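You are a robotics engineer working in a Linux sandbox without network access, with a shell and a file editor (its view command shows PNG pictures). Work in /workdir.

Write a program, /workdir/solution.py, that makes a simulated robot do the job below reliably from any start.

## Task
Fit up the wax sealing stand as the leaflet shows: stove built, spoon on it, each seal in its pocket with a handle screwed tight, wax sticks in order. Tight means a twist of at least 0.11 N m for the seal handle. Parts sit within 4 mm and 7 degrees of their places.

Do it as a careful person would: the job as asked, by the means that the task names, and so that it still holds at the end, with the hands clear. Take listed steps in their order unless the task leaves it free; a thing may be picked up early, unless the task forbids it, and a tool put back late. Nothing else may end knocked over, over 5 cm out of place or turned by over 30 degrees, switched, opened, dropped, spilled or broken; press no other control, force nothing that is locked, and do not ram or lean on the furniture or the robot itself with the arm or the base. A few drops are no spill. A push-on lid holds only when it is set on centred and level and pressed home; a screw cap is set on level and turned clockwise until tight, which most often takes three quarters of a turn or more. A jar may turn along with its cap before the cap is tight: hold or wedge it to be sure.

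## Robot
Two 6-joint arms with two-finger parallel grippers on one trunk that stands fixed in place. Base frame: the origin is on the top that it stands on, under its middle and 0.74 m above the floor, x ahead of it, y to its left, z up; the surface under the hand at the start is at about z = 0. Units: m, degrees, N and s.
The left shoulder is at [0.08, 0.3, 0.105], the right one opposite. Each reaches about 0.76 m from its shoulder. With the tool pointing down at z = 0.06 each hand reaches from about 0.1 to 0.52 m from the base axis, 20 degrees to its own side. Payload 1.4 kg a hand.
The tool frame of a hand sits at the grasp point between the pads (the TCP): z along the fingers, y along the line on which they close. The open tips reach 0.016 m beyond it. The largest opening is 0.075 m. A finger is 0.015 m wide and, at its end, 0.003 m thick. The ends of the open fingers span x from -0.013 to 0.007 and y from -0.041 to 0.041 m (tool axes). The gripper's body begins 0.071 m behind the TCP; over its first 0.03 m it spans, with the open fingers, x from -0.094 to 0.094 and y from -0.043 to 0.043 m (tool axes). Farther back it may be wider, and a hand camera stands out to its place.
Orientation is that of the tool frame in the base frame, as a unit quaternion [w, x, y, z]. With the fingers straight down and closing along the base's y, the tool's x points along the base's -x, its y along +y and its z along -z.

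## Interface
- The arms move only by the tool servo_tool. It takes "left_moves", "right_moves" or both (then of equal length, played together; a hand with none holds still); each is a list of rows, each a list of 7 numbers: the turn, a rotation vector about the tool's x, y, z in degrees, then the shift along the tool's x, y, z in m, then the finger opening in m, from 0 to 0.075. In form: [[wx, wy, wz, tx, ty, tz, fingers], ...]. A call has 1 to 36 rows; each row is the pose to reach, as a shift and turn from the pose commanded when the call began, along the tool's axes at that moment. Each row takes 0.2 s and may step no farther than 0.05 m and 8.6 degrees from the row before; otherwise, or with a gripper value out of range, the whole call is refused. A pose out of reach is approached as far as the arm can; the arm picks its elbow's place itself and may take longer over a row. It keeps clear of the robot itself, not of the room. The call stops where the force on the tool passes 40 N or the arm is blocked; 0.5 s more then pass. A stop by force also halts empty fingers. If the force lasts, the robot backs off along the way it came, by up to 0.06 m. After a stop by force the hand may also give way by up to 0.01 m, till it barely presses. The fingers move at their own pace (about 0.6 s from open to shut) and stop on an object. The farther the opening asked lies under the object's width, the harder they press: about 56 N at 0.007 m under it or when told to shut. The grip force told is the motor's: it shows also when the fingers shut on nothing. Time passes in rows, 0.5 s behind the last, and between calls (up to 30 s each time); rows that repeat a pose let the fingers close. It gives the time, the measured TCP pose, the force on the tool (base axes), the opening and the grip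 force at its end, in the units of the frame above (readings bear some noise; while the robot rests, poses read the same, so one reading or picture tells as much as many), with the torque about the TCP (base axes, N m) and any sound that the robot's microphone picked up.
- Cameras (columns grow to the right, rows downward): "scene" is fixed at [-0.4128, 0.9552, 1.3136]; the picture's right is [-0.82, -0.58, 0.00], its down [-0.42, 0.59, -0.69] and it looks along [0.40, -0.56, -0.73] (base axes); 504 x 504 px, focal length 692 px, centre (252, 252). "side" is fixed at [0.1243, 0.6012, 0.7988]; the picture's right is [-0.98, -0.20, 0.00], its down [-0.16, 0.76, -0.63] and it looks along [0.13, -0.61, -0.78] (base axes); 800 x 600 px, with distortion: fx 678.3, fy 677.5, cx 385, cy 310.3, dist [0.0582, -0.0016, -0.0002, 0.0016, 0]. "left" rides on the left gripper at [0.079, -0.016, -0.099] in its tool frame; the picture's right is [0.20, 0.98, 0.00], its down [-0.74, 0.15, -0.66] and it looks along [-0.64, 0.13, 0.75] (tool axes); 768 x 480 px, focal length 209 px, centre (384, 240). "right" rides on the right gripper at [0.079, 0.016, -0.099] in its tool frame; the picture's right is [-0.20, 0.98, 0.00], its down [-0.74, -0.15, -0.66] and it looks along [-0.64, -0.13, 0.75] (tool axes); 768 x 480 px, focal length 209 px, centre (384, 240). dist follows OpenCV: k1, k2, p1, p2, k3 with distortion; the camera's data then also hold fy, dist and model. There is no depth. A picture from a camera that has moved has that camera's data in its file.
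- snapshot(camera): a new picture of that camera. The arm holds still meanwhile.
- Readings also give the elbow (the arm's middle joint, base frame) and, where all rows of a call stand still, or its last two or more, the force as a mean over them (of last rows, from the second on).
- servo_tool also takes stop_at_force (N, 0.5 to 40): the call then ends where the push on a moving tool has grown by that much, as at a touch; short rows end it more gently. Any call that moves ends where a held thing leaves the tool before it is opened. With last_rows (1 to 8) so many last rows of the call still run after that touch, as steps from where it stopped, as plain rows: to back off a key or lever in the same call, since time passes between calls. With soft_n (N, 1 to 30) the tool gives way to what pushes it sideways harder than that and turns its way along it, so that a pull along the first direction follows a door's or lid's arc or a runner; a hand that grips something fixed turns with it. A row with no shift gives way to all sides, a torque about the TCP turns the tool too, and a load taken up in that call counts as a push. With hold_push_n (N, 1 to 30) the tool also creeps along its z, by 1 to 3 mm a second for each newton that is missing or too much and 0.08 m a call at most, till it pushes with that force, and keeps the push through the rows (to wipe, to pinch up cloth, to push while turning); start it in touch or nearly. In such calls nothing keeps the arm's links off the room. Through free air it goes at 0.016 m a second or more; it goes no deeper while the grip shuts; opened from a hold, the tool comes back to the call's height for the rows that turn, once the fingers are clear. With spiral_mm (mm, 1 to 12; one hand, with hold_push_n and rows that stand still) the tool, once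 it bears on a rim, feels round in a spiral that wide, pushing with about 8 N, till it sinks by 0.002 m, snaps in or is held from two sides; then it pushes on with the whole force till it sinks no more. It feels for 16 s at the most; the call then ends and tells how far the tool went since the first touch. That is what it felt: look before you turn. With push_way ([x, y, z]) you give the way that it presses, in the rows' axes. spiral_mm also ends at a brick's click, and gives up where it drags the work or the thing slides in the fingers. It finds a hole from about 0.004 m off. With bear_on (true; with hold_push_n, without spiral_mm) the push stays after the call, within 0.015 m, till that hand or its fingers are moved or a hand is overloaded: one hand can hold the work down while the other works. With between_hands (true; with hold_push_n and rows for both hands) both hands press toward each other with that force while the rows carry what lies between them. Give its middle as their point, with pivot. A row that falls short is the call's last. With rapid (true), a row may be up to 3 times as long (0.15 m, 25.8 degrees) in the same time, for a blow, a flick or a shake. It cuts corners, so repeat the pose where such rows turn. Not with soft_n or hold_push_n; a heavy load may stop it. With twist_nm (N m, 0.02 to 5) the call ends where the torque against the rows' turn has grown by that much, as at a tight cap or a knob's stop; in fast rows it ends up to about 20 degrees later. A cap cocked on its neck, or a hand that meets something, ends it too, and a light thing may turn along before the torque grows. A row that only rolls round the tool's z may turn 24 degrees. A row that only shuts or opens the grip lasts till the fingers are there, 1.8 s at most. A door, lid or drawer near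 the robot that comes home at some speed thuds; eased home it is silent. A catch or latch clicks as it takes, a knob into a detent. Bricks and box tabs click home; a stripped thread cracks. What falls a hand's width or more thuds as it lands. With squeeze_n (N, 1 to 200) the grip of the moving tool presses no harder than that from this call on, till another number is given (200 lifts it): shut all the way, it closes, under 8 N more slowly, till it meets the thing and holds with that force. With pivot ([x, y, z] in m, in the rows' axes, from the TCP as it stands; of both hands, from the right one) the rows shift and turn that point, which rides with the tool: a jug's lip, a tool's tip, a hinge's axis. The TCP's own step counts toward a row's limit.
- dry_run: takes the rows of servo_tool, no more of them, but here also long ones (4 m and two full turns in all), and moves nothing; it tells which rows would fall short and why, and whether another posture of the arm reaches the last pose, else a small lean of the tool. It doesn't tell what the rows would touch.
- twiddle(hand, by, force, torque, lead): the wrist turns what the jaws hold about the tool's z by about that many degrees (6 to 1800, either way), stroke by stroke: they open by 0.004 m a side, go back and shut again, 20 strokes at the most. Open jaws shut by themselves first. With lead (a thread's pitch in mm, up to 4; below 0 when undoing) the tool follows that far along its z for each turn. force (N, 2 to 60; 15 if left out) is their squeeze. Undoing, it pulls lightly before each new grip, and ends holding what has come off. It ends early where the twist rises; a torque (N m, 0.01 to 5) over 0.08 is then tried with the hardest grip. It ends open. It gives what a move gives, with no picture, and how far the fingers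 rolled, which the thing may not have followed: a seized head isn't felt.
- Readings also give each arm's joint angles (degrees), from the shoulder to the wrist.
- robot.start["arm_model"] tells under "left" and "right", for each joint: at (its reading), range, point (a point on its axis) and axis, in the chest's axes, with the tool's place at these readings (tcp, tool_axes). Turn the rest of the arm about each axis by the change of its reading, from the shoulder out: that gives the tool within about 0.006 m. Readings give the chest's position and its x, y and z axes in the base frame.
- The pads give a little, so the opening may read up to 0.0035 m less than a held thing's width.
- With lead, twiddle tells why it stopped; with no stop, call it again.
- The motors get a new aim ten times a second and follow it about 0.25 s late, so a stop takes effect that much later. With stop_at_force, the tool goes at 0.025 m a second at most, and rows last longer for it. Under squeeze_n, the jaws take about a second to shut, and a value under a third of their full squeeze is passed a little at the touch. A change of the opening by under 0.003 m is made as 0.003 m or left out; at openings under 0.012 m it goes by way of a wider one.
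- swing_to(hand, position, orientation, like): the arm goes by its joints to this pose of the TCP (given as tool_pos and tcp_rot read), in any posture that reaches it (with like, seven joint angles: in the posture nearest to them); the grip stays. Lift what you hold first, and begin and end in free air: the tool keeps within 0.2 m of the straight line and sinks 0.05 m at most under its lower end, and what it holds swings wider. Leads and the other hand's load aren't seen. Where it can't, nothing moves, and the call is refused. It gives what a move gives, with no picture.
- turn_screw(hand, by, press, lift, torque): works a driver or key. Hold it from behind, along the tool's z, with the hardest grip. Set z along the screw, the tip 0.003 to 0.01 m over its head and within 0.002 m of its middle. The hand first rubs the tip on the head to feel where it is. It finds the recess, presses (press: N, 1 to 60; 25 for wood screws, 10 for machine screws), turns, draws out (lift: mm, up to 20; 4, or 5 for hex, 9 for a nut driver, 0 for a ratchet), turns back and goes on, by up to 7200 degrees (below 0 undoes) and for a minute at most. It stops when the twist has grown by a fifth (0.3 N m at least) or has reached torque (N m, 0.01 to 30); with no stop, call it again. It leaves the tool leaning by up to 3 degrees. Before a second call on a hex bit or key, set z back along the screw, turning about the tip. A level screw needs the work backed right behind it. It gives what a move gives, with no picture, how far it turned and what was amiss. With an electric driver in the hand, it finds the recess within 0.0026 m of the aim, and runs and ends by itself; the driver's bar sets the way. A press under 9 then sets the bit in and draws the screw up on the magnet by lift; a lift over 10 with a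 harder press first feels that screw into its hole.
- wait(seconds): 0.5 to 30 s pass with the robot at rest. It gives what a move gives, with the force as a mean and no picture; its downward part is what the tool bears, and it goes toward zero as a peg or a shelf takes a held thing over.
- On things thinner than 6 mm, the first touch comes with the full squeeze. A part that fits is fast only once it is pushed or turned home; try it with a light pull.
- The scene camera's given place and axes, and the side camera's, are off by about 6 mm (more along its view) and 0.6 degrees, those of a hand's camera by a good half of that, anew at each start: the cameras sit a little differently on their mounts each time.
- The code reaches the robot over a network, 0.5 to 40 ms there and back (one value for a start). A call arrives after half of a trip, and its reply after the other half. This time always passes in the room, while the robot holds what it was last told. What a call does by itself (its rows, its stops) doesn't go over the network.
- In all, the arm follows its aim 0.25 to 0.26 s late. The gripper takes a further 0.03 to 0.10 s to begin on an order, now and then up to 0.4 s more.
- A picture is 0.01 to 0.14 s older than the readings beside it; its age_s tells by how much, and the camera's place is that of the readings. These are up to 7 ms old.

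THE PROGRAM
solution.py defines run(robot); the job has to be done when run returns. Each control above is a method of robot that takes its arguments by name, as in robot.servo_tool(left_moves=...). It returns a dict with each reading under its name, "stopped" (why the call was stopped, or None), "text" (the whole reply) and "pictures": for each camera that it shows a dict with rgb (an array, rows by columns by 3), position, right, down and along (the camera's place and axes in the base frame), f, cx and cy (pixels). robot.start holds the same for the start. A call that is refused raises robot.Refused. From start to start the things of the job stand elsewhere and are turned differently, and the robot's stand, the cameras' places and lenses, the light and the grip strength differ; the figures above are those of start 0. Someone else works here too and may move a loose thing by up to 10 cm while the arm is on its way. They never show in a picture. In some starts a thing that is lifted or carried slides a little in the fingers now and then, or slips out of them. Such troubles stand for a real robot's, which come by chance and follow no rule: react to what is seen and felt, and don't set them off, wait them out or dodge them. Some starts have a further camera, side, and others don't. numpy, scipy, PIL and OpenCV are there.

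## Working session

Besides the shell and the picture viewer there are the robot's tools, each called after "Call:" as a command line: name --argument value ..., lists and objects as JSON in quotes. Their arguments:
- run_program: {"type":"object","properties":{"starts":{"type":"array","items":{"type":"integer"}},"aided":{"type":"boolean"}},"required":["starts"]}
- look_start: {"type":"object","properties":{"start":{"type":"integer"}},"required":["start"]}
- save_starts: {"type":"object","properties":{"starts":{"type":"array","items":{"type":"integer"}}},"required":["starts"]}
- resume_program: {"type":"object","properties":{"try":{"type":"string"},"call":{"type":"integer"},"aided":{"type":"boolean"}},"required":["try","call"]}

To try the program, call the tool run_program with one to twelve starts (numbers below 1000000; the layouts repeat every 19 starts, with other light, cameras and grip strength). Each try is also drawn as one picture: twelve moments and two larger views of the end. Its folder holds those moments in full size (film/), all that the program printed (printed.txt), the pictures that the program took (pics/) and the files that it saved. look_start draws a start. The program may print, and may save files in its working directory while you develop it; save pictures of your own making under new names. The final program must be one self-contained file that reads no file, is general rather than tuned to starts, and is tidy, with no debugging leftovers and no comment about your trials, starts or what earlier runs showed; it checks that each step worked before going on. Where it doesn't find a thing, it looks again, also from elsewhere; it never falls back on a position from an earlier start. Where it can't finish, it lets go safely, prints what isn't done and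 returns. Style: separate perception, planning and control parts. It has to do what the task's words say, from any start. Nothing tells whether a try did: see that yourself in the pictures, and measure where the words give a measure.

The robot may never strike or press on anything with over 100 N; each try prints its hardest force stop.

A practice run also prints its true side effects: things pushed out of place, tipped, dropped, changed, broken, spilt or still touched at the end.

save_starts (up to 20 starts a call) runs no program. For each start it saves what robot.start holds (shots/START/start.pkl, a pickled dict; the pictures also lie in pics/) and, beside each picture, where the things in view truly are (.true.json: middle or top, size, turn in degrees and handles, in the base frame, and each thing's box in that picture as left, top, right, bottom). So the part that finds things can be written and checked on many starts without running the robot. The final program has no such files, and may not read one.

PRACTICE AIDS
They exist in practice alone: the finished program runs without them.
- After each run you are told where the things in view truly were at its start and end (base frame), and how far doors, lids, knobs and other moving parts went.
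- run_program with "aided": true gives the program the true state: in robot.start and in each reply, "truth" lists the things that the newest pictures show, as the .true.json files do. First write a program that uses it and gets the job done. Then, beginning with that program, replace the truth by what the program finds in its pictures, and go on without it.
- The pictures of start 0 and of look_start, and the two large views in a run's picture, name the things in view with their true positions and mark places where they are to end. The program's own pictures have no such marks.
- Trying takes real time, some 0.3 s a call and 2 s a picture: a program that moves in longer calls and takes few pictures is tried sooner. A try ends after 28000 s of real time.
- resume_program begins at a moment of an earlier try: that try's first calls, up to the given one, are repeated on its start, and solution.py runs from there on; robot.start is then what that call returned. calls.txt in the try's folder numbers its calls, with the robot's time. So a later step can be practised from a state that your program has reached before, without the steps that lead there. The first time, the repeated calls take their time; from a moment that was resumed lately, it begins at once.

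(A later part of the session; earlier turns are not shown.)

```bash
cd /workdir; cat src/60_arm*
```

```text
# ========================================================================================================= control

@dataclass
class Load:
    part: Part
    pose: np.ndarray   # in the tool, by the last picture
    known: np.ndarray  # the same, as gripped or as last seen from the side
    opening: float
    doubtful: bool = False  # it may have slid


def between(start, end, step, turn):
    """Poses on the straight way from start to end, the end included."""
    change = gap(end, start)
    count = int(max(np.linalg.norm(change[:3]) / step, np.linalg.norm(change[3:]) / turn)) + 1
    return [nudged(start, change * k / count) for k in range(1, count + 1)]


class Arm:
    """One arm: it moves the tool to true poses in the cell, and calibrates itself with each picture."""

    # The joints are springs toward their aims, with a friction that grows with their load.
    STIFFNESS, FRICTION, LOAD_FRICTION = np.array([80, 80, 80, 10, 10, 10]), [0.35, 0.27, 0.33, 0.05, 0.08, 0.07], 0.165
    DAMPING = np.array([0, 0, 0, 0.8, 0.8, 0.8])  # in rows: how much longer the wrist takes to follow
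    LONGEST_ROW, WIDEST_ROW, MOST_ROWS, CALMING_ROWS = 0.043, rad(7.5), 36, 3

    def __init__(self, robot, side, scene):
        self.robot, self.side, self.scene = robot, side, scene
        start = robot.start
        self.kinematics = Kinematics(start['arm_model'][side], start['chest position'])
        self.calibration = Calibration(self.kinematics, STAND_AHEAD)
        self.joints, self.slack = self.kinematics.rest, np.zeros(6)
        self.read(start)
        self.aim, self.bias, self.fingers = self.joints, np.zeros(6), FULL_OPENING
        axes = np.transpose([start['pictures'][side][key] for key in ('right', 'down', 'along')])
        self.mount = frame([0.0789, 0.016 if side == 'right' else -0.016, -0.0991],
                           rot(rotvec(self.kinematics.tool[:3, :3].T @ axes)))
        self.picture, self.blank, self.load = None, None, None

    # ---- readings

    def read(self, reply):
        turn = Rotation.from_quat(np.roll(reply[self.side + '_tcp_rot'], -1)).as_matrix()
        joints = self.kinematics.inverse(frame(reply[self.side + '_tool_pos'], turn))[0]
        self.calibration.travel(joints - self.joints)
        self.joints = joints
        self.opening, self.moment = reply[self.side + '_opening'], reply[self.side + '_moment']
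        self.force = np.array(reply[self.side + '_force'])  # DEV

    @property
    def tool(self):
        return self.calibration.predict(self.joints, self.slack)

    @property
    def held(self):
        """The pose of the part in the hand."""
        return self.tool @ self.load.pose

    # ---- pictures

    def snap(self):
        return Picture(self.robot.snapshot(camera=self.side)['pictures'][self.side], self.mount, self.opening)

    def look(self, picture=None):
        """Take a picture, find where it was taken from, and learn from that."""
        picture = picture or self.snap()
        guess, slopes, covariance = self.calibration.expect(self.joints, self.slack, self.mount)
        bodies = self.scene.loose() + ([(self.load.part.kind.shape, self.held)] if self.load else [])
        found = self.scene.landmarks.locate(picture, guess, covariance, bodies)
        if found:
            self.calibration.learn(slopes, covariance, *found)
        picture.located, picture.pose = bool(found), nudged(guess, found[0]) if found else guess
        self.picture = picture
        return picture

    def find_stand(self):
        """Tie the arm to the cell by a first picture of the stand."""
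        picture = self.blank = self.snap()
        self.mount = picture.mount = fit_mount([picture], self.mount)
        guess, slopes, covariance = self.calibration.expect(self.joints, self.slack, self.mount)
        pose, agreement = Landmarks.search(picture, guess, np.sqrt(np.diag(covariance)))
        if agreement < 0.8:
            return False
        information = np.diag(np.r_[[0.005] * 3, rad([1.2] * 3)] ** -2)
        step = np.linalg.solve(np.linalg.inv(covariance) + information, information @ gap(pose, guess))
        self.calibration.learn(slopes, covariance, step, information)
        return self.look(picture).located

    # ---- motion

    def lag(self, joints, torques=0):
        """How far a moving joint trails its aim."""
        return (self.FRICTION + self.LOAD_FRICTION * np.abs(self.kinematics.loads(joints) - torques)) / self.STIFFNESS

    def path_of(self, tools):
        path = self.calibration.joints_for(tools)[0]
        if self.kinematics.room(path).min() < 0:
            raise Refusal('a pose is out of reach')
        return path

    def aims_for(self, start, path, torques):
        """Aims that lead the joints along a path and exert torques, in spite of friction, play and damping."""
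        aims, at = [], start
        path, torques = (np.concatenate([values, [values[-1]] * self.CALMING_ROWS]) for values in (path, torques))
        speeds = np.gradient(np.vstack([start, path]), axis=0)[1:]
        for joints, speed, torque in zip(path, speeds, torques):
            moving = np.abs(joints - at) > rad(0.08)
            self.slack, at = np.where(moving, np.sign(joints - at), self.slack), np.where(moving, joints, at)
            lead = (self.lag(joints, torque) + self.calibration.PLAY) * self.slack + self.DAMPING * speed
            aims.append(at + lead + torque / self.STIFFNESS + self.bias)
        return aims

    def send(self, aims, **options):
        """Play joint aims as rows; returns the reply of the last call."""
        poses, steps = [self.kinematics.forward(self.aim)[0]], [self.aim]
        for aim in aims:
            count = len(between(poses[-1], self.kinematics.forward(aim)[0], self.LONGEST_ROW, self.WIDEST_ROW))
            for step in np.linspace(steps[-1], aim, count + 1)[1:]:
                steps.append(step)
                poses.append(self.kinematics.forward(step)[0])
        for first in range(0, len(poses) - 1, self.MOST_ROWS):
            rows = inv(poses[first]) @ np.array(poses[first + 1:first + 1 + self.MOST_ROWS])
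            rows = np.c_[deg(rotvec(rows[:, :3, :3])), rows[:, :3, 3], np.full(len(rows), self.fingers)]
            moves, postures = {self.side + '_moves': rows.tolist()}, np.array(steps[first + 1:first + 1 + len(rows)])
            try:
                self.rehearse(moves, postures)
                reply = self.robot.servo_tool(**moves, **options)
            except self.robot.Refused as refusal:
                raise Refusal(str(refusal)) from refusal
            self.read(reply)
            self.aim = postures[-1]
            if reply['stopped'] or 'out of reach' in reply['text']:
                self.aim = self.joints + self.bias + (0 if reply['stopped'] else self.lag(self.joints) * self.slack)
                log('  STOP', reply['stopped'], self.opening, self.force)
                raise Trouble(reply['stopped'] or 'the arm fell short of a pose')
        return reply

    def rehearse(self, moves, postures):
        """Ask the robot beforehand about rows that come near its body or a joint's end."""
        if self.kinematics.elbow_room(postures).min() < 0.04 or self.kinematics.room(postures).min() < rad(2):
            short = re.search(r'fall short: row (\d+)', self.robot.dry_run(**moves)['text'])
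            if short:
                self.kinematics.shun(postures[int(short[1]) - 1], 5)
                log('  refused', deg(self.kinematics.shunned[-1]), self.kinematics.elbow_room(self.kinematics.shunned[-1]))
                raise Refusal('the robot would be in its own way')

    def follow(self, path):
        """Move through free air along joint vectors, easing into the last."""
        start = self.joints - self.calibration.PLAY * self.slack
        before = path[-2] if len(path) > 1 else start
        path = np.vstack([path[:-1], before + np.outer([0.7, 1.0], path[-1] - before)])
        reply = self.send(self.aims_for(start, path, 0 * path))
        surplus = self.aim - self.joints - self.lag(self.joints) * self.slack - self.bias
        self.bias = self.bias + np.where(np.abs(self.joints - start) > rad(0.4), 0.6, 0.3) * surplus.clip(-0.02, 0.02)
        return reply

    def line(self, *poses, step=0.02, turn=rad(5)):
        """Move the tool in straight lines through poses."""
        way = [self.tool]
        for pose in poses:
            way += between(way[-1], pose, step, turn)
        return self.follow(self.path_of(np.array(way[1:])))

    def travel(self, tool):
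        """Move to a tool pose over whatever stands in the way."""
        return self.follow(plan_route(self, self.path_of(tool), self.fingers, Relief(self.scene.bodies())))

    def settle(self, goal, tolerance):
        """Bring the tool to the pose that goal() gives, by eye; returns how far it is off."""
        for _ in range(3):
            self.line(goal())
            self.look()
            miss = np.linalg.norm(gap(self.tool, goal())[:3])
            if miss < tolerance:
                break
        return miss

    def press(self, stroke, point):
        """Move in touch. The stroke lists tool poses, each with the force to exert at a point of the tool."""
        poses, forces = (np.array(column) for column in zip(*stroke))
        path = self.path_of(poses)
        tools, points, axes = self.kinematics.forward(path)
        torques = np.sum(np.cross(axes, carry(tools, point) - points) * forces, -1).T
        return self.send(self.aims_for(path[0], path[1:], torques[1:]))

    def grip(self, opening, squeeze=200):
        self.fingers = float(np.clip(opening, 0, FULL_OPENING))
        return self.send([self.aim], squeeze_n=squeeze)
```

```bash
cd /workdir; cat src/20_picture.py
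```

```text
# ====================================================================================================== perception

class Picture:
    """A hand camera's picture, with the camera's pose in the cell and in the tool."""

    def __init__(self, data, mount, opening):
        self.rgb = cv2.GaussianBlur(data['rgb'].astype(np.float32), (0, 0), 0.6)
        self.focal, self.centre = data['f'], np.array([data['cx'], data['cy']]) - 0.5
        self.size = np.array(self.rgb.shape[1::-1])
        self.mount, self.opening, self.pose = mount, opening, None
        self.blueness = (self.rgb[..., 2] - self.rgb[..., 0]) / (self.rgb.mean(2) + 10)
        self.brightness = np.log(self.rgb[..., 0] + self.rgb[..., 1] + 16)
        self.hand = np.zeros(self.rgb.shape[:2], np.uint8)
        for side, hull in itertools.product((-1, 1), FINGER_HULLS):
            self.fill(self.hand, self.project(on_finger(hull, side, opening), mount))
        self.fill(self.hand, self.project(BODY_HULL, mount))
        self.free = cv2.erode(1 - self.hand, np.ones((9, 9)))

    @staticmethod
    def fill(mask, pixels):
        corners = np.clip(pixels * 16, -1e6, 1e6).round().astype(np.int32)
        cv2.fillConvexPoly(mask, cv2.convexHull(corners), 1, shift=4)

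    def project(self, points, pose=None):
        pose = self.pose if pose is None else pose
        local = (points - pose[..., None, :3, 3]) @ pose[..., :3, :3]
        return self.focal * local[..., :2] / np.maximum(local[..., 2:], 1e-3) + self.centre

    def silhouette(self, bodies, pose=None):
        """The mask of the pixels that shapes at poses cover."""
        pose = self.pose if pose is None else pose
        mask = np.zeros_like(self.hand)
        for shape, place in bodies:
            for solid in shape.solids:
                corners = carry(place, solid.rings.reshape(-1, 3))
                if ((corners - pose[:3, 3]) @ pose[:3, 2]).max() > 0.01:
                    self.fill(mask, self.project(corners, pose))
        return mask

    def leave_out(self, hulls):
        """Take no notice of the pixels that some convex things cover."""
        mask = np.zeros_like(self.hand)
        for hull in hulls:
            self.fill(mask, self.project(hull))
        self.free &= cv2.erode(1 - mask, np.ones((5, 5)))

    def patch(self, corners):
        """The mask of the pixels that a flat convex outline covers."""
        points, mask = along_edges(corners, 0.002)[0], np.zeros_like(self.hand)
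        points = points[(points - self.pose[:3, 3]) @ self.pose[:3, 2] > 0.005]
        if len(points):
            self.fill(mask, self.project(points))
        return mask > 0

    @cached_property
    def tints(self):
        """Each pixel's colour class, and whether an edge runs there."""
        logs = np.log(self.rgb + 6)
        features = logs - logs[..., 1:2] * np.float32([1, 0, 1])
        board = self.patch(at_height(BOARD, BOARD_TOP)) & (self.blueness > 0.1) & (self.free > 0)
        features -= np.median(features[board] if board.any() else features[self.free > 0], 0)
        costs = [np.square((features - np.float32(mean)) / np.float32(spread)).sum(2)
                 + np.float32(2 * np.log(spread).sum()) for mean, spread in COLOURS.values()]
        tints = np.argmin(costs, 0)
        edges = cv2.morphologyEx(self.brightness, cv2.MORPH_GRADIENT, np.ones((3, 3))) > 0.12
        return np.where(edges & (tints == TINT['white']), TINT['rim'], tints).astype(np.uint8), edges

    def sharpness(self, points):
        """How well the picture shows some points: most of them, near, and from above."""
        rays = points - self.pose[:3, 3]
        shown = self.within(self.free, self.project(points)) & ~STAND_SHAPE.solids[0].crosses(points, self.pose[:3, 3])
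        steepness = np.sqrt(np.clip(-unit(rays)[:, 2], 0, 1)).mean()
        return shown.mean() ** 2 * steepness / np.linalg.norm(rays, axis=1).mean()

    def rays(self, pixels):
        return np.c_[(pixels - self.centre) / self.focal, np.ones(len(pixels))]

    def on_level(self, pixels, z):
        """Where the rays through pixels meet a level plane."""
        rays = self.rays(pixels) @ self.pose[:3, :3].T
        return self.pose[:3, 3] + rays * (z - self.pose[2, 3]) / np.minimum(rays[:, 2:], -1e-3)

    def within(self, mask, pixels):
        index = pixels.round().astype(int)
        inside = ((index > 4) & (index < self.size - 5)).all(1)
        inside[inside] = mask[index[inside, 1], index[inside, 0]] > 0
        return inside

    def shows(self, points, distance, poses=None):
        """Which points the camera sees from well above and within a distance, here or at each of other poses."""
        poses = self.pose if poses is None else poses
        eyes = np.broadcast_to(poses[..., None, :3, 3], poses.shape[:-2] + points.shape)
        rays, pixels = points - eyes, self.project(points, poses)
        shown = (np.linalg.norm(rays, axis=-1) < distance) & (unit(rays)[..., 2] < -0.68)
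        shown[shown] = self.within(cv2.erode(self.free, np.ones((31, 31)), borderValue=0), pixels[shown])
        if shown.any():
            shown[shown] = ~STAND_SHAPE.solids[0].crosses((eyes + rays)[shown], eyes[shown])
        return shown

    def edge_frames(self, points, directions, pose):
        """Pixels of edge points, the edges' directions in the picture, and pixels per metre along them."""
        pixels = self.project(points, pose)
        tangents = (self.project(points + 1e-4 * directions, pose) - pixels) / 1e-4
        return pixels, unit(tangents), np.linalg.norm(tangents, axis=1)

    def misfit(self, pose, points, seen, normals):
        """Pixel distances of points from their seen edges, and how a nudge of the camera changes them."""
        offsets = points - pose[:3, 3]
        local = offsets @ pose[:3, :3]
        plane = local[:, :2] / local[:, 2:]
        slope = np.c_[normals, -np.sum(normals * plane, 1)] * (self.focal / local[:, 2:]) @ pose[:3, :3].T
        return np.sum((self.focal * plane + self.centre - seen) * normals, 1), -np.c_[slope, np.cross(offsets, slope)]


def sharpest(pictures, kind, pose):
    """The few pictures that show a part at a pose best."""
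    return sorted(pictures, key=lambda picture: -picture.sharpness(carry(pose, kind.spots[:, :3])))[:4]


def normals_of(tangents):
    return np.c_[tangents[:, 1], -tangents[:, 0]]


def profiles(image, pixels, tangents, across, along=(-0.8, 0.0, 0.8)):
    """The image's values across edges, averaged along them: edge x place x channel."""
    along = np.broadcast_to(along, (len(pixels), np.shape(along)[-1]))
    places = (pixels[:, None, None] + tangents[:, None, None] * along[:, :, None, None]
              + normals_of(tangents)[:, None, None] * across[:, None]).astype(np.float32)
    values = cv2.remap(image, places.reshape(len(pixels), -1, 2), None, cv2.INTER_LINEAR, None, cv2.BORDER_REPLICATE)
    return values.reshape(places.shape[:3] + (-1,)).mean(1)


def peaks(places, strengths):
    """Place and height of each row's peak; the height is 0 where the row only rises toward an end."""
    k = np.clip(strengths.argmax(1), 1, strengths.shape[1] - 2)
    before, top, after = (strengths[np.arange(len(k)), k + i] for i in (-1, 0, 1))
    fraction = np.clip(0.5 * (before - after) / np.minimum(before - 2 * top + after, -1e-9), -1, 1)
    return places[k] + fraction * (places[1] - places[0]), np.where(top >= np.maximum(before, after), top, 0)


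def find_steps(image, pixels, tangents, reach, relative=True):
    """The strongest colour step across each predicted edge: its pixel and its strength."""
    across = np.arange(-reach - 1, reach + 1.01, 0.5)
    values = profiles(image, pixels, tangents, across)
    steps = np.linalg.norm(values[:, 2:] - values[:, :-2], axis=2)
    offsets, strengths = peaks(across[1:-1], steps / (values.mean((1, 2))[:, None] + 15) if relative else steps)
    return pixels + normals_of(tangents) * offsets[:, None], strengths


def find_lines(image, pixels, tangents, reach, lengths):
    """The brightest thin line across each predicted one: its pixel and its strength."""
    across = np.arange(-reach - 2.5, reach + 2.51, 0.5)
    values = profiles(image, pixels, tangents, across, np.outer(lengths, np.linspace(-0.5, 0.5, 11)))[..., 0]
    left, right = values[:, 4:-4] - values[:, :-8], values[:, 4:-4] - values[:, 8:]
    offsets, strengths = peaks(across[4:-4], 0.5 * np.minimum(left, right) + 0.25 * (left + right))
    return pixels + normals_of(tangents) * offsets[:, None], strengths


def robust_weights(errors, reach):
    scale = max(reach, 0.4)
    return 1 / (1 + (errors / scale) ** 2) ** (2 if scale < 1 else 1) / max(scale, 0.6) ** 2


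def fit_mount(pictures, mount):
    """Where the camera truly sits in the tool, from the outlines of the open fingers."""
    outlines = [along_edges(on_finger(FINGER_OUTLINE, side, pictures[0].opening)[::side], 0.003, False, 0.0005)
                for side in (-1, 1)]
    points, directions = (np.vstack(column) for column in zip(*outlines))
    mean = np.mean([picture.rgb for picture in pictures], 0)
    picture = pictures[0]

    def contrast(pose):
        pixels, tangents, _ = picture.edge_frames(points, directions, pose)
        values = profiles(mean, pixels, tangents, np.array([-2.5, 2.5]), [0.0])
        return np.minimum(np.linalg.norm(values[:, 0] - values[:, 1], axis=1), 30).sum()

    spread = np.linspace(-0.008, 0.008, 9)
    mount = max((shifted(mount, step) for step in itertools.product(spread, spread, 1.2 * spread)), key=contrast)
    for reach in (4, 3, 2, 2):
        pixels, tangents, _ = picture.edge_frames(points, directions, mount)
        seen, strengths = find_steps(mean, pixels, tangents, reach)
        for _ in range(3):
            errors, slopes = picture.misfit(mount, points, seen, normals_of(tangents))
            weighted = slopes[:, :3].T * (robust_weights(errors, reach / 4) * (strengths > 0.04))
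            mount = shifted(mount, -np.linalg.solve(weighted @ slopes[:, :3] + 1e4 * np.eye(3), weighted @ errors))
    return mount


class Landmarks:
    """The edges of the stand, the racks and the board and the board's grid lines, by which pictures are located.
    The stand is loose on the board, so its x, y and turn are estimated along with each picture."""

    OPENING, RIM, RACK, BORDER, LINE = range(5)

    def __init__(self):
        # Each group has its edges, its kind, and +1 or -1 if only the edges far from or near to the camera count.
        groups = [(along_edges(at_height(corners, STAND_TOP), 0.004), self.OPENING, 0) for corners in OPENINGS]
        groups.append((along_edges(at_height(STAND, STAND_TOP), 0.008, margin=0.01), self.RIM, 1))
        groups += [(along_edges(at_height(rack, z), 0.005, margin=0.002), self.RACK, side)
                   for rack in RACKS for z, side in [(RACK_TOP, 1), (BOARD_TOP, -1)]]
        groups.append((along_edges(at_height(BOARD, BOARD_TOP), 0.012), self.BORDER, 0))
        xs, ys = np.arange(-0.21, 0.1, GRID), np.arange(-0.36, 0.37, GRID)
        lines = [[(x, ys[0]), (x, ys[-1])] for x in xs] + [[(xs[0], y), (xs[-1], y)] for y in ys]
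        groups += [(along_edges(at_height(line, BOARD_TOP), GRID, False), self.LINE, 0) for line in lines]
        self.points, self.directions = (np.vstack([group[0][i] for group in groups]) for i in (0, 1))
        self.kinds, self.sides = (np.concatenate([np.full(len(group[0][0]), group[i]) for group in groups])
                                  for i in (1, 2))
        self.stand, self.stand_doubt = np.zeros(3), np.zeros((3, 3))

    def doubt_stand(self, shift):
        self.stand_doubt = self.stand_doubt + np.diag([shift, shift, shift / 0.1]) ** 2

    def placed(self, stand):
        return np.where(self.kinds[:, None] <= self.RIM, carry(level_frame(*stand), self.points), self.points)

    def match(self, picture, pose, stand, reach, bare, mat):
        """Which landmarks are in view, the pixels where they are seen, their normals, and whether they were found."""
        points, kinds = self.placed(stand), self.kinds
        pixels, tangents, scale = picture.edge_frames(points, self.directions, pose)
        rays = points - pose[:3, 3]
        distance = np.linalg.norm(rays, axis=1)
        crossing = pose[:3, 3] + rays * (STAND_TOP - pose[2, 3]) / np.minimum(rays[:, 2:], -1e-3)
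        behind = (np.abs(carry(inv(level_frame(*stand)), [crossing, points])[..., :2]) < STAND[0]).all(2).any(0)
        across = np.cross(self.directions, Z)
        spacing = np.abs(np.sum((picture.project(points + GRID * across, pose) - pixels) * normals_of(tangents), 1))
        usable = (picture.within(bare, pixels) & (rays @ pose[:3, 2] > 0.02) & (distance < 0.4)
                  & (-rays[:, 2] > 0.2 * distance) & ~(behind & (kinds > self.RIM))
                  & (self.sides * np.sum(rays * across, 1) >= 0)
                  & ((kinds != self.LINE) | (picture.within(mat, pixels) & (spacing > max(8, 2 * reach)))))
        seen, found = pixels.copy(), np.zeros(len(points), bool)
        chosen = usable & (kinds <= self.RACK)
        if chosen.any():
            seen[chosen], strengths = find_steps(picture.rgb, pixels[chosen], tangents[chosen], reach)
            found[chosen] = strengths > 0.08
        chosen = usable & (kinds == self.BORDER)
        if chosen.any():
            seen[chosen], strengths = find_steps(picture.blueness, pixels[chosen], tangents[chosen], reach, False)
            found[chosen] = strengths > 0.04
        chosen = usable & (kinds == self.LINE)
        if chosen.any():
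            seen[chosen], strengths = find_lines(picture.brightness, pixels[chosen], tangents[chosen], reach,
                                                 0.75 * GRID * scale[chosen])
            found[chosen] = (strengths > 0.006) & (strengths < 0.2)
        return usable, seen[usable], normals_of(tangents[usable]), found[usable]

    def locate(self, picture, guess, covariance, bodies):
        """The step from the guess to the camera's pose and the information on it; None if too few landmarks agree."""
        bare = picture.free & cv2.erode(1 - picture.silhouette(bodies, guess), np.ones((7, 7)))
        mat = cv2.erode((picture.blueness > 0.12).astype(np.uint8), np.ones((7, 7)))
        self.doubt_stand(0.0001)
        covariance = block_diag(covariance, self.stand_doubt)
        stiffness, draws = np.linalg.inv(covariance), np.random.default_rng(0)
        vague = np.diag(covariance) @ np.repeat([1, 0.04, 0.5, 0], [3, 3, 2, 1]) > 0.004 ** 2
        results = []
        for attempt in range(12 if vague else 1):
            step = draws.multivariate_normal(np.zeros(9), covariance) * (attempt > 0)
            for reach in (8, 6, 4, 3, 3) if vague else (5, 3, 2):
                usable, seen, normals, found = self.match(picture, nudged(guess, step[:6]), self.stand + step[6:],
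                                                          reach, bare, mat)
                for scale in (reach / 2, reach / 4, reach / 6):
                    points, kinds = self.placed(self.stand + step[6:])[usable], self.kinds[usable]
                    errors, slopes = picture.misfit(nudged(guess, step[:6]), points, seen, normals)
                    by_stand = -np.c_[slopes[:, :2], np.cross(points, slopes[:, :3])[:, 2]]
                    slopes = np.c_[slopes, by_stand * (kinds[:, None] <= self.RIM)]
                    weighted = slopes.T * (robust_weights(errors, scale) * found / 4)
                    information = weighted @ slopes
                    step = step - np.linalg.solve(information + stiffness, weighted @ errors + stiffness @ step)
            counts = np.bincount(kinds[found & (np.abs(errors) < 0.7)], minlength=5)
            merit = counts @ [2, 2, 2, 2, 1] - 2 * step @ stiffness @ step
            results.append((merit, step, information + stiffness, counts))
        _, step, information, counts = max(results, key=itemgetter(0))
        picture.counts = counts  # DEV
        if counts.sum() < 30:
            return None
        left = np.linalg.inv(information)
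        self.stand, self.stand_doubt = self.stand + step[6:], left[6:, 6:]
        return step[:6], np.linalg.inv(left[:6, :6]) - stiffness[:6, :6]

    @staticmethod
    def search(picture, guess, spread):
        """A rough camera pose, from the patches of brown stand and blue board alone."""
        pixels = np.mgrid[0:picture.size[0]:9, 0:picture.size[1]:9].reshape(2, -1).T
        rays = picture.rays(pixels)
        keep = picture.within(picture.free, pixels) & (unit(rays) @ guess[2, :3] < -0.35)
        rays, blueness = rays[keep], picture.blueness[pixels[keep, 1], pixels[keep, 0]]
        blue, brown = blueness > 0.1, blueness < -0.3

        def agreement(step):
            pose = nudged(guess, step)
            directions = rays @ pose[:3, :3].T
            slopes = directions[:, :2] / directions[:, 2:]
            top, foot = (pose[:2, 3] + slopes * (z - pose[2, 3]) for z in (STAND_TOP, BOARD_TOP))
            stand = (np.abs(top) < STAND[0]).all(1) | (np.abs(foot) < STAND[0]).all(1)
            board = ((foot < BOARD[0]) & (foot > BOARD[2])).all(1) & ~stand
            return (np.sum(board == blue) + np.sum(stand == brown)) / (2 * len(rays))

        draws, mean, covariance = np.random.default_rng(0), np.zeros(6), np.diag(np.square(spread))
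        for _ in range(14):
            steps = draws.multivariate_normal(mean, covariance, 250)
            scores = np.array([agreement(step) - 0.001 * np.sum((step / spread) ** 2) for step in steps])
            elite = steps[np.argsort(-scores)[:30]]
            mean, covariance = elite.mean(0), 0.25 * covariance + np.cov(elite.T)
        return nudged(guess, mean), agreement(mean)
```

```bash
cd /workdir; cat src/00_head.py src/01_dev.py src/80_job.py
```

```text
"""Fit up the wax sealing stand as its leaflet shows.

All poses are 4x4 matrices in the cell frame: the origin lies on the table under the middle of the stand, x points
away from the robot, z up. Every hand-camera picture is located in that frame from the stand's edges and the board's
grid, which also calibrates the arms.

Parts of this file: geometry, the things of the job, perception, planning, control, the job's steps.
"""
import itertools
import re
from collections import Counter
from dataclasses import dataclass
from functools import cached_property
from operator import attrgetter, itemgetter

import cv2
import numpy as np
from scipy.linalg import block_diag
from scipy.spatial.transform import Rotation

# ======================================================================================================== geometry

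X, Y, Z = np.eye(3)
rad, deg = np.radians, np.degrees


def unit(v):
    return v / (np.linalg.norm(v, axis=-1, keepdims=True) + 1e-12)


def wrap(angle, period=2 * np.pi):
    return (angle + period / 2) % period - period / 2


def rot(vector):
    """Rotation matrices of one or many rotation vectors."""
    vector = np.asarray(vector, float)
    if vector.ndim == 1:
        return cv2.Rodrigues(vector)[0]
    angle, cross = np.linalg.norm(vector, axis=-1)[..., None, None], np.cross(np.eye(3), unit(vector)[..., None, :])
    return np.eye(3) + np.sin(angle) * cross + (1 - np.cos(angle)) * cross @ cross


def spin(axis, angle):
    return rot(np.multiply.outer(angle, axis))


def rotvec(matrix):
    return Rotation.from_matrix(matrix).as_rotvec()


def frame(position=(0, 0, 0), rotation=np.eye(3)):
    position, rotation = np.asarray(position, float), np.asarray(rotation, float)
    pose = np.zeros(np.broadcast_shapes(position.shape[:-1], rotation.shape[:-2]) + (4, 4))
    pose[..., :3, :3], pose[..., :3, 3], pose[..., 3, 3] = rotation, position, 1
    return pose


def level_frame(x, y, yaw):
    return frame((x, y, 0), spin(Z, yaw))


def inv(pose):
    return np.linalg.inv(pose)


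def carry(pose, points):
    """Points given in a frame, seen from outside it."""
    origin = pose[..., None, :3, 3] if np.ndim(points) > 1 else pose[..., :3, 3]
    return np.asarray(points) @ np.swapaxes(pose[..., :3, :3], -1, -2) + origin


def shifted(pose, offset):
    return frame(pose[..., :3, 3] + offset, pose[..., :3, :3])


def turned(pose, vector, about):
    return frame(about, rot(vector)) @ frame(-np.asarray(about)) @ pose


def nudged(pose, step):
    """The pose shifted by step[:3] and turned about its own origin by step[3:], both in outer axes."""
    return frame(pose[..., :3, 3] + step[:3], rot(step[3:]) @ pose[..., :3, :3])


def gap(pose, origin):
    """The step that nudges origin to pose."""
    return np.r_[pose[:3, 3] - origin[:3, 3], rotvec(pose[:3, :3] @ origin[:3, :3].T)]


def doubt(shift, turn, axes=np.eye(3), lever=(0, 0, 0)):
    """A pose's covariance from spreads (m, degrees) along axes, turning about a point at lever from its origin."""
    turns = axes * rad(turn)
    root = np.block([[axes * shift, np.cross(lever, turns.T).T], [np.zeros((3, 3)), turns]])
    return root @ root.T


def tool_pose(position, yaw=0.0, pitch=0.0, lean=0.0):
    """Fingers down; pitch swings them outward along the yaw direction, lean swings them sideways."""
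    return frame(position, spin(Z, yaw) @ spin(X, lean) @ spin(Y, -np.asarray(pitch)) @ np.diag([-1.0, 1, -1]))


def heading(vector):
    return np.arctan2(vector[..., 1], vector[..., 0])


def angle_between(a, b):
    return np.arccos(np.clip(np.sum(unit(a) * unit(b), axis=-1), -1, 1))


def turn_between(a, b):
    """The rotation vector that takes one direction to another by the shortest way."""
    return unit(np.cross(a, b)) * angle_between(a, b)


def off_line(points, start, end):
    """How far points are from the line between two ends."""
    way = end - start
    shares = np.sum((points - start) * way, -1, keepdims=True) / np.sum(way * way, -1, keepdims=True)
    return np.linalg.norm(points - start - shares.clip(0, 1) * way, axis=-1)


def ring(a, b=None, count=24, start=0.0):
    """Corners of a polygon on an ellipse, anticlockwise."""
    t = start + np.arange(count) * 2 * np.pi / count
    return np.c_[a * np.cos(t), (b or a) * np.sin(t)]


def rectangle(a, b=None):
    return np.array([[1, 1], [-1, 1], [-1, -1], [1, -1]]) * [a, b or a]


def at_height(corners, z):
    return np.c_[corners, np.full(len(corners), z)]


def along_edges(corners, step, closed=True, margin=0.0):
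    """Points on a polyline's edges, about a step apart, and the directions there."""
    corners = np.asarray(corners, float)
    points, directions = [], []
    for a, b in zip(corners, np.roll(corners, -1, 0) if closed else corners[1:]):
        direction = unit(b - a)
        a, b = a + margin * direction, b - margin * direction
        count = max(1, round(np.linalg.norm(b - a) / step))
        points.append(a + np.outer((np.arange(count) + 0.5) / count, b - a))
        directions.append(np.tile(direction, (count, 1)))
    return np.vstack(points), np.vstack(directions)


def log(*a):
    with open('my.txt','a') as f: print(*a,file=f)
def fmt(g): return ' '.join('%.1f'%v for v in g[:3]*1e3)+' | '+' '.join('%.1f'%v for v in deg(g[3:]))
def true_at(part,scene): return TRUE(part,scene)
def true_held(arm,pose): return HELD(arm,pose)
def now(job): return NOW(job)
def where():
    import traceback,sys
    return ' '.join('%s:%d'%(f.name,f.lineno) for f in traceback.extract_tb(sys.exc_info()[2]))
FORCE_WITNESS=False
np.set_printoptions(suppress=True,precision=1,linewidth=200)
TROUBLES=[]
def dev_cap(job):
    TROUBLES.append(1)
    if len(TROUBLES)>=7 or float(now(job).split('/')[0])>2100: raise RuntimeError('dev cap')
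# ================================================================================================= the job's steps

class Job:
    MOST_FAILURES = 8  # at one seat

    def __init__(self, robot):
        self.scene = Scene()
        self.worker = Worker(robot, self.scene)
        self.upset = None  # where trouble came up that is not yet cleared
        self.failures = Counter()

    def is_done(self, seat):
        part = self.scene.occupant(seat)
        return part is not None and (part.tight or not seat.thread)

    def next_seat(self):
        return next((seat for seat in SEATS if not self.is_done(seat) and self.failures[seat] < self.MOST_FAILURES
                     and all(map(self.scene.occupant, seat.covers))), None)

    def take_stock(self):
        pictures = self.worker.survey(self.scene.ground(0.05), 0.31, 1, self.worker.get_bearings(), 3)
        self.scene.place_leaflet(pictures)
        Finder(self.scene, pictures).find(self.scene.parts)
        log('stock', [(p.kind.name, p.pose is not None and (carry(p.pose, p.kind.middle) * 1e3).round(), p.pose is not None and true_at(p, self.scene)) for p in self.scene.parts])
        self.worker.seek(self.scene.parts)
        self.scene.unseen = []

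    def at_hand(self, kind):
        """The loose parts of a kind; they are sought if none is known."""
        parts = [part for part in self.scene.parts if part.kind is kind and not part.seat]
        if all(part.pose is None for part in parts):
            self.worker.seek(parts)
        if all(part.pose is None for part in parts):
            raise Impasse(f'no {kind.name} is to be found')
        return [part for part in parts if part.pose is not None]

    def plan(self, seat):
        """The part that goes to a seat most easily, and the plan for it. One is staged first if that is far easier."""
        def cheapest(planner):
            plans = {part: planner(self.worker.arms, kind, part.pose, targets, reliefs[part]) for part in reliefs}
            options = [(plan.cost, part, plan) for part, plan in plans.items() if plan]
            return min(options, key=itemgetter(0), default=(np.inf, None, None))

        kind = seat.kind
        for stagings in range(3):
            targets = self.scene.stand @ seat.pose @ kind.symmetry
            reliefs = {part: Relief(self.scene.bodies([part])) for part in self.at_hand(kind)}
            direct = cheapest(plan_move)
            cost, part, plan = cheapest(plan_staging) if direct[0] > 6 and stagings < 2 else direct
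            if cost + 2 >= direct[0]:
                break
            log(' staging', part.kind.name, plan.arm.side, plan.target[:3, 3] * 1e3, cost, direct[0])
            self.worker.pick(part, plan)
            self.worker.set_down(plan.arm, plan.target)
        if direct[2] is None:
            self.worker.review(reliefs)
            raise Impasse(f'there is no way to take the {kind.name} to its place')
        return direct[1:]

    def fill(self, seat):
        """Bring a loose part to a seat, and screw it down if the seat has a thread."""
        if not self.scene.occupant(seat) and not any(self.scene.accept(part, seat) for part in self.at_hand(seat.kind)):
            part, plan = self.plan(seat)
            log(part.kind.name, plan.arm.side, '%.2f' % plan.cost, deg(plan.arm.path_of(np.array([part.pose, plan.target]) @ plan.grasp)).round().tolist(), 't', now(self))
            turn = inv(self.scene.stand @ seat.pose) @ plan.target
            self.worker.pick(part, plan)
            self.worker.place(plan.arm, seat, turn)
        if not self.is_done(seat):
            self.worker.tighten(self.scene.occupant(seat))

    def attempt(self, action, *arguments):
        """Try an action, after clearing up any earlier trouble; returns the trouble that it ran into, if any."""
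        try:
            if self.upset is not None:
                self.worker.recover(self.upset)
                self.upset = None
            action(*arguments)
        except Trouble as trouble:
            print(f'Trouble: {trouble}.')
            log('TROUBLE', trouble, 't', now(self), where())
            dev_cap(self)
            arm = self.worker.arms[0]
            arm.kinematics.shun(arm.joints, 0.3)
            self.upset = arm.tool[:3, 3] if self.upset is None else self.upset
            return trouble

    def build(self):
        """Fill the seats; then inspect the stand, and do again what is amiss."""
        for _ in range(3):
            while seat := self.next_seat():
                if trouble := self.attempt(self.fill, seat):
                    self.failures[seat] += 3 if isinstance(trouble, Impasse) else 1
            log('inspect', now(self))
            self.failures.clear()
            if not self.attempt(self.worker.review, self.scene.parts) and not self.next_seat():
                break

    def do(self):
        try:
            self.take_stock()
        except Trouble as trouble:
            print(f'Trouble: {trouble}.')
        else:
            self.build()
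        for _ in range(3):
            if not self.attempt(self.worker.withdraw):
                break
        undone = [seat.kind.name for seat in SEATS if not self.is_done(seat)]
        print(f'Not done: {", ".join(undone)}.' if undone else 'The stand is fitted up.')
        log('END', undone, now(self))


def run(robot):
    Job(robot).do()
```

```bash
cd /workdir; cat src/70_skills.py
```

```text
def ramp(*stages):
    """A stroke through stages, each a tool pose, a force, and the number of rows that lead to it."""
    stroke = [stages[0][:2]]
    for (start, before, _), (end, after, rows) in zip(stages, stages[1:]):
        stroke += [(nudged(start, gap(end, start) * share), before + (after - before) * share)
                   for share in np.arange(1, rows + 1) / rows]
    return stroke


class Worker:
    """The two arms, the first at work and the second parked, and what they can do with a part."""

    PUSH = 2.0  # N: enough to feel a part into its seat, too little to shove the stand
    EMPTY = 0.003  # the opening under which the fingers hold nothing
    TWIST = 0.17  # N m over the free twist: a handle is tight, with a margin for the reading
    SCREW_SQUEEZE = 25  # N: the pads slip before a thread is overloaded
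    # How far from its last place a part is sought, how far beyond the board, and from what distance.
    SEARCHES = (0.13, 0.05, 0.28), (0.24, 0.09, 0.24), (np.inf, 0.05, 0.31), (np.inf, 0.13, 0.23)

    def __init__(self, robot, scene):
        self.scene = scene
        self.arms = [Arm(robot, side, scene) for side in ('right', 'left')]
        self.expect_parked()

    # ---- getting about

    def expect_parked(self):
        for arm, other in self.arms, self.arms[::-1]:
            arm.kinematics.other = other.kinematics.capsules(other.kinematics.parked)

    def park(self, arm):
        if np.abs(arm.kinematics.parked - arm.joints).max() > rad(5):
            arm.follow(plan_route(arm, arm.kinematics.parked, arm.fingers, Relief(self.scene.bodies())))

    def use(self, arm):
        if arm is not self.arms[0]:
            self.park(self.arms[0])
            self.arms.reverse()

    def withdraw(self):
        self.park(self.arms[0])

    def get_bearings(self):
        """Have each arm find the stand and calibrate itself on it; returns the pictures taken."""
        pictures = []
        for arm in self.arms:
            arm.follow(joint_steps(arm.joints, arm.kinematics.rest - rad([0, 16, -6, 0, 0, 0])))
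        for arm in self.arms[::-1]:
            side = np.sign(arm.kinematics.base[1])

            def move(x, y, z, roll, pitch):
                yaw = heading(np.array([x, side * y]) - arm.calibration.state[:2]) + side * rad(roll)
                arm.follow(joint_steps(arm.joints, arm.path_of(tool_pose((x, side * y, z), yaw, rad(pitch)))))

            for view in (-0.06, 0.13, 0.17, 10, 10), (-0.09, 0.05, 0.18, 20, 15), (-0.08, 0.2, 0.18, -20, 15):
                move(*view)
                if arm.find_stand():
                    break
            else:
                raise Trouble('the stand is not in sight')
            for view in (-0.05, 0.05, 0.15, 40, 25), (-0.11, 0.08, 0.15, -20, 10), (-0.04, 0.11, 0.15, 10, 25):
                move(*view)
                pictures.append(arm.look())
            self.scene.robot = frame(np.r_[arm.calibration.state[:2] - arm.kinematics.base, 0])
            if arm is not self.arms[0]:
                self.park(arm)
        return pictures

    # ---- looking around

    def survey(self, points, distance, times, pictures=(), least=1):
        """Add to pictures till each point is seen so many times, from different sides and within a distance."""
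        lookouts = Lookouts(self.arms, points, distance, Relief(self.scene.bodies()))
        pictures = [picture for picture in pictures if picture.located]
        for picture in pictures:
            lookouts.note(picture)
        while len(pictures) < 30 and (lookout := lookouts.next(self.arms[0], times, least)):
            arm, tool = lookout
            try:
                self.use(arm)
                arm.fingers = FULL_OPENING
                arm.travel(tool)
            except Refusal:
                continue
            if arm.look().located:
                pictures.append(arm.picture)
                lookouts.note(arm.picture)
        log(' survey', len(points), distance, len(pictures), (lookouts.counts < times).sum())
        return pictures

    def review(self, parts):
        """Look afresh at some parts, and at where the lost ones were; returns the pictures."""
        known = [part for part in parts if part.pose is not None and not self.scene.covered(part)]
        points = [carry(self.scene.pose(part), part.kind.middle) for part in known]
        points += [carry(part.last, part.kind.middle) for part in self.scene.parts if part.last is not None]
        pictures = self.survey(np.array(points), 0.24, 2) if points else []
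        for part in known if pictures else ():
            self.scene.track(part, pictures)
        return pictures

    def seek(self, parts, pictures=()):
        """Look for those of some parts that are lost: near where they were, then everywhere."""
        for radius, margin, distance in self.SEARCHES:
            lost, points = [part for part in parts if part.pose is None], self.scene.ground(margin)
            lasts = np.reshape([part.last[:2, 3] for part in lost if part.last is not None], (-1, 1, 2))
            apart = np.linalg.norm(points[:, :2] - lasts, axis=2).min(0, initial=np.inf)
            if lost and (apart <= radius).any():
                pictures = self.survey(points[apart <= radius], distance, 1, pictures, 2)
                if pictures:
                    Finder(self.scene, pictures).find(lost)
                log(' seek', radius, [(p.kind.name, p.pose is not None and (carry(p.pose, p.kind.middle) * 1e3).round(), p.pose is not None and true_at(p, self.scene)) for p in lost])
                pictures = ()
        for part in parts:
            part.last = None

    # ---- taking, holding and letting go

    def pick(self, part, plan):
        arm, pictures, planned = plan.arm, [], part.pose
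        self.use(arm)
        arm.fingers = min(plan.width + 2 * plan.room, FULL_OPENING)
        arm.travel(backed(part.pose @ plan.grasp, HOVER))
        for height in (HOVER, 0.012, 0, 0, 0):
            if pictures:
                arm.line(backed(part.pose @ plan.grasp, height))
            pictures.append(arm.look())
            part.pose = planned
            self.scene.track(part, pictures)
            if part.pose is None:
                raise Trouble(f'the {part.kind.name} is not where it was')
            miss = gap(arm.tool, backed(part.pose @ plan.grasp, height))
            log('  pick', height, fmt(miss), pictures[-1].counts)
            if height == 0 and np.linalg.norm(miss[:3]) < 0.0016:
                break
        if np.linalg.norm(miss[:3]) > 0.006:
            raise Trouble(f'the hand does not get to the {part.kind.name}')
        arm.grip(0, part.kind.squeeze)
        # The pads centre the part between them and square it up.
        pose = inv(arm.tool) @ part.pose
        gripped = pose @ plan.grasp
        pose = shifted(turned(pose, turn_between(gripped[:3, 1], Y), gripped[:3, 3]), -gripped[1, 3] * Y)
        arm.load, part.pose = Load(part, pose, pose, arm.opening), None
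        log('  gripped', arm.opening, plan.width)
        if not -0.0045 < arm.opening - plan.width < 0.002:
            self.let_go(arm)
            raise Trouble(f'the {part.kind.name} is not gripped as planned')
        arm.line(backed(arm.tool, 0.008), backed(arm.tool, HOVER), step=0.008)
        self.regard(arm, arm.look())

    def fit_load(self, arm, views, tries):
        """Fit the held part to pictures, given with their cameras' poses in the tool."""
        screens = [(shape, inv(arm.tool) @ pose) for shape, pose in self.scene.screens(arm.held)]
        return fit_in_hand(arm.load.part.kind, arm.load.known, views, screens, tries)

    def regard(self, arm, picture, tries=20):
        """See by the hand's own camera whether the held part has slid."""
        load = arm.load
        if arm.opening < self.EMPTY:
            raise Trouble(f'the {load.part.kind.name} has slipped out')
        kept, best = self.fit_load(arm, [(picture, picture.mount)], tries)
        fit = best if best.support > kept.support + 0.06 else kept
        slide = np.linalg.norm(carry(fit.pose - load.known, load.part.kind.shape.corners), axis=1).max()
        load.doubtful |= slide > 0.002 or (tries > 0 and fit.support < 0.3) or abs(arm.opening - load.opening) > 0.0015
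        log('   in hand', fmt(gap(fit.pose, load.known)), fit.count, '%.2f %.2f' % (kept.support, best.support), '%.1f' % (slide * 1e3), arm.opening, 'DOUBT' * int(load.doubtful), true_held(arm, kept.pose))
        load.pose, load.opening = kept.pose, arm.opening

    def witness(self, arm):
        """Have the other arm look at the held part from the side: the hand's own camera cannot tell how far it slid."""
        other, load, views = self.arms[1], arm.load, [(arm.picture, arm.picture.mount)]
        other.kinematics.other, other.fingers = arm.kinematics.capsules(arm.joints), FULL_OPENING
        load.part.pose = arm.held
        for tool in plan_side_views(other, arm, Relief(self.scene.bodies()))[:20:4]:
            try:
                other.travel(tool)
            except Refusal:
                continue
            picture = other.look()
            camera = inv(arm.tool) @ picture.pose
            hulls = [on_finger(hull, np.sign(camera[1, 3]), arm.opening) for hull in FINGER_HULLS] + [BODY_HULL]
            picture.leave_out(carry(arm.tool, hull) for hull in hulls)
            if picture.located:
                views.append((picture, camera))
                break
        self.park(other)
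        self.expect_parked()
        load.part.pose = None
        kept, best = self.fit_load(arm, views, 60)
        fit = best if best.support > kept.support + 0.1 / len(views) ** 2 else kept
        log('   WITNESS', len(views), (views[-1][1][:3, 3] * 1e3).round(), fmt(gap(fit.pose, load.known)), fit.count, '%.2f %.2f' % (kept.support, best.support), true_held(arm, fit.pose))
        load.pose, load.known, load.doubtful = fit.pose, fit.pose, False
        if fit.support < 0.25:
            raise Trouble(f'it is not clear how the {load.part.kind.name} sits in the hand')

    def let_go(self, arm):
        """Open the fingers and back off; the part counts as lost. Returns pictures of where it was let go."""
        self.scene.lose(arm.load.part, arm.held)
        arm.load = None
        arm.grip(max(arm.opening, 0.008) + 0.002 + 2 * FINGER_ROOM)
        beside = arm.look()
        self.back_off(arm)
        return [beside, arm.look()]

    @staticmethod
    def back_off(arm):
        for height in (HOVER, 0.02, 0.01):
            try:
                return arm.line(backed(arm.tool, height), step=0.008)
            except Refusal:
                continue

    def set_down(self, arm, target):
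        """Put the held part on the board at a pose."""
        arm.travel(backed(target @ inv(arm.load.pose), 0.015))
        self.regard(arm, arm.look())
        tool = target @ inv(arm.load.pose)
        stroke = ramp((arm.tool, 0 * Z, 0), (shifted(tool, 0.003 * Z), 0 * Z, 3), (tool, -Z, 3), (tool, 0 * Z, 1))
        arm.press(stroke, 0 * Z)
        part = arm.load.part
        self.let_go(arm)
        self.seek([part], self.review([]))

    def free_hands(self):
        """Get the working hand clear and empty, and the other arm parked."""
        arm = self.arms[0]
        self.park(self.arms[1])
        self.expect_parked()
        if arm.load:
            arm.load.part.pose = None
            arm.grip(0, arm.load.part.kind.squeeze)
            if arm.opening < self.EMPTY:
                self.scene.lose(arm.load.part, self.scene.dropped(arm.load.part.kind, arm.held))
                arm.load = None
        if not arm.load and arm.fingers == 0:
            arm.grip(arm.opening + 2 * FINGER_ROOM)
        if arm.tool[2, 3] < 0.14:
            self.back_off(arm)
        if arm.load:
            self.set_down(arm, plan_aside(arm, Relief(self.scene.bodies())))

    def recover(self, place):
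        """After trouble at a place: free the hands, see what has become of the parts around, and seek the lost ones."""
        self.scene.landmarks.doubt_stand(0.002)
        for arm in self.arms:
            arm.calibration.doubt_base(0.001)
        self.free_hands()
        pictures = self.review([part for part in self.scene.parts if part.pose is not None
                                and np.linalg.norm(self.scene.pose(part)[:2, 3] - place[:2]) < 0.12])
        self.seek([part for part in self.scene.parts if part.last is not None], pictures)

    # ---- fitting

    def insert(self, arm, seat, turn):
        """Feel the held part into its seat: leaning, so that its low edge dips in, sliding it home, then upright.
        Returns whether it went all the way down."""
        def tool(ahead, height, lean):
            return feeling_pose(self.scene.stand @ seat.pose @ turn, seat, lead, ahead, height, lean) @ inv(load.pose)

        def depth():
            return gap(tool(0, 0, 0), arm.tool)[2]

        load, back, push = arm.load, -0.002 * bool(seat.tilt), -self.PUSH * Z
        clear = 0.003 + np.abs(np.sin(seat.tilt)) * np.abs(load.part.kind.shape.solids[0].rings[0]).max()
        for attempt in range(5):
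            leads = plan_lead(arm, seat, self.scene.stand @ seat.pose @ turn, Relief(self.scene.bodies()))
            lead = leads[attempt % len(leads)]
            (arm.line if attempt else arm.travel)(tool(back, clear + 0.008 + 0.006 * load.doubtful, 1))
            self.regard(arm, arm.look())
            if load.doubtful or FORCE_WITNESS:
                self.witness(arm)
            miss = arm.settle(lambda: tool(back, clear, 1), 0.0016 if seat.tilt else 0.001)
            self.regard(arm, arm.picture, 0)
            log('  hover', deg(heading(lead)).round(), fmt(gap(arm.tool, tool(back, clear, 1))), arm.picture.counts, self.scene.landmarks.stand * 1e3)
            load.doubtful |= miss > 0.004
            if load.doubtful:
                continue
            slide, foot = self.PUSH * lead * bool(seat.tilt), load.pose[:3, 3]
            stages = [(arm.tool, 0 * Z, 0), (tool(back, 0, 1), 0 * Z, 2), (tool(back, 0, 1), push, 2)]
            if seat.tilt:
                stages += [(tool(0.0005, -0.001, 1), push + slide, 6), (tool(0.0005, -0.003, 0), push + slide / 3, 6)]
            arm.press(ramp(*stages, (tool(0, -min(seat.depth, 0.006), 0), push, 3)), foot)
            self.scene.landmarks.doubt_stand(0.001)
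            self.regard(arm, arm.look(), 0)
            log('  felt', fmt(gap(arm.tool, tool(0, 0, 0))), arm.force, self.scene.landmarks.stand * 1e3)
            if depth() > 0.0025:
                for harder in (1, 2.5):
                    rows = 2 + int((seat.depth - depth()) / 0.004)
                    arm.press(ramp((arm.tool, push, 0), (tool(0, -seat.depth, 0), harder * push, max(rows, 2))), foot)
                    self.regard(arm, arm.look(), 0)
                    log('  down', fmt(gap(arm.tool, tool(0, 0, 0))), arm.force, self.scene.landmarks.stand * 1e3)
                    if depth() > seat.depth - 0.0025:
                        break
                arm.press(ramp((arm.tool, push, 0), (arm.tool, 0 * Z, 2)), foot)
                return depth() > seat.depth - 0.0035 and not load.doubtful
            arm.press(ramp((arm.tool, push, 0), (arm.tool, 0 * Z, 1), (shifted(arm.tool, 0.008 * Z), 0 * Z, 3)), foot)
            load.doubtful = True
        raise Trouble(f'the {load.part.kind.name} does not go in')

    def place(self, arm, seat, turn):
        """Leave the held part in a seat, and see that it sits there."""
        part = arm.load.part
        home, pictures = self.insert(arm, seat, turn), self.let_go(arm)
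        if home:
            part.pose, part.last = self.scene.stand @ seat.pose @ turn, None
            self.scene.accept(part, seat)
            self.scene.track(part, pictures)
        if not part.seat:
            self.seek([part], self.review([]))
            if not self.scene.accept(part, seat):
                raise Trouble(f'the {part.kind.name} does not sit in its place')
        log('  seated', home, true_at(part, self.scene))

    def tighten(self, handle):
        """Screw a handle down stroke by stroke till one meets the twist; squeeze harder if the pads slip early."""
        arm, arc = plan_strokes(self.arms, self.scene.pose(handle), Relief(self.scene.bodies([handle])))
        if arm is None:
            raise Impasse('no arm can turn the handle')
        self.use(arm)
        opening = arm.fingers = 0.026 + 2 * STROKE_ROOM
        arm.travel(backed(self.scene.pose(handle) @ arc[0], 0.02))
        arm.look()
        log('  strokes', arm.side, len(arc), deg(arm.path_of(self.scene.pose(handle) @ arc[[0, -1]])).round().tolist())
        arm.settle(lambda: self.scene.pose(handle) @ arc[0], 0.0025)
        bulb, bottom = carry(inv(arc[0]), 0.055 * Z), handle.seat.pose[2, 3] - handle.seat.thread
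        share, turned_by, twist, firm, free = (len(arc) - 1) / STROKE_STEPS, 0, 0, 0, []
        while turned_by < 6 and firm < 6 and twist < self.TWIST:
            if turned_by:
                arm.follow(arm.path_of(self.scene.pose(handle) @ arc[-2::-1]))
                arm.look()
            miss = gap(arm.tool, self.scene.pose(handle) @ arc[0])  # DEV
            arm.grip(0, self.SCREW_SQUEEZE * 1.2 ** max(firm - 1, 0))
            if not 0.021 < arm.opening < 0.028:
                raise Trouble('the handle is not gripped as planned')
            arm.press([(tool, -self.PUSH * Z) for tool in self.scene.pose(handle) @ arc], bulb)
            twist = arm.moment[2] - np.median(free or 0)
            firm = firm + 1 if twist > self.TWIST / 2 else 0
            free += [arm.moment[2]] * (not firm)
            log('   stroke', '%.2f' % turned_by, fmt(miss), arm.opening, '%.2f' % twist, self.scene.landmarks.stand * 1e3, true_at(handle, self.scene))
            arm.grip(opening)
            self.scene.landmarks.doubt_stand(0.0003)
            turned_by, handle.pose[2, 3] = turned_by + share, max(bottom, handle.pose[2, 3] - share * THREAD_PITCH)
        beside = arm.look()
        self.back_off(arm)
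        self.scene.track(handle, [beside, arm.look()])
        handle.tight = twist >= self.TWIST and handle.seat is not None and handle.pose[2, 3] < bottom + 0.0025
        if not handle.tight:
            raise Trouble('the handle does not screw down tight')
```

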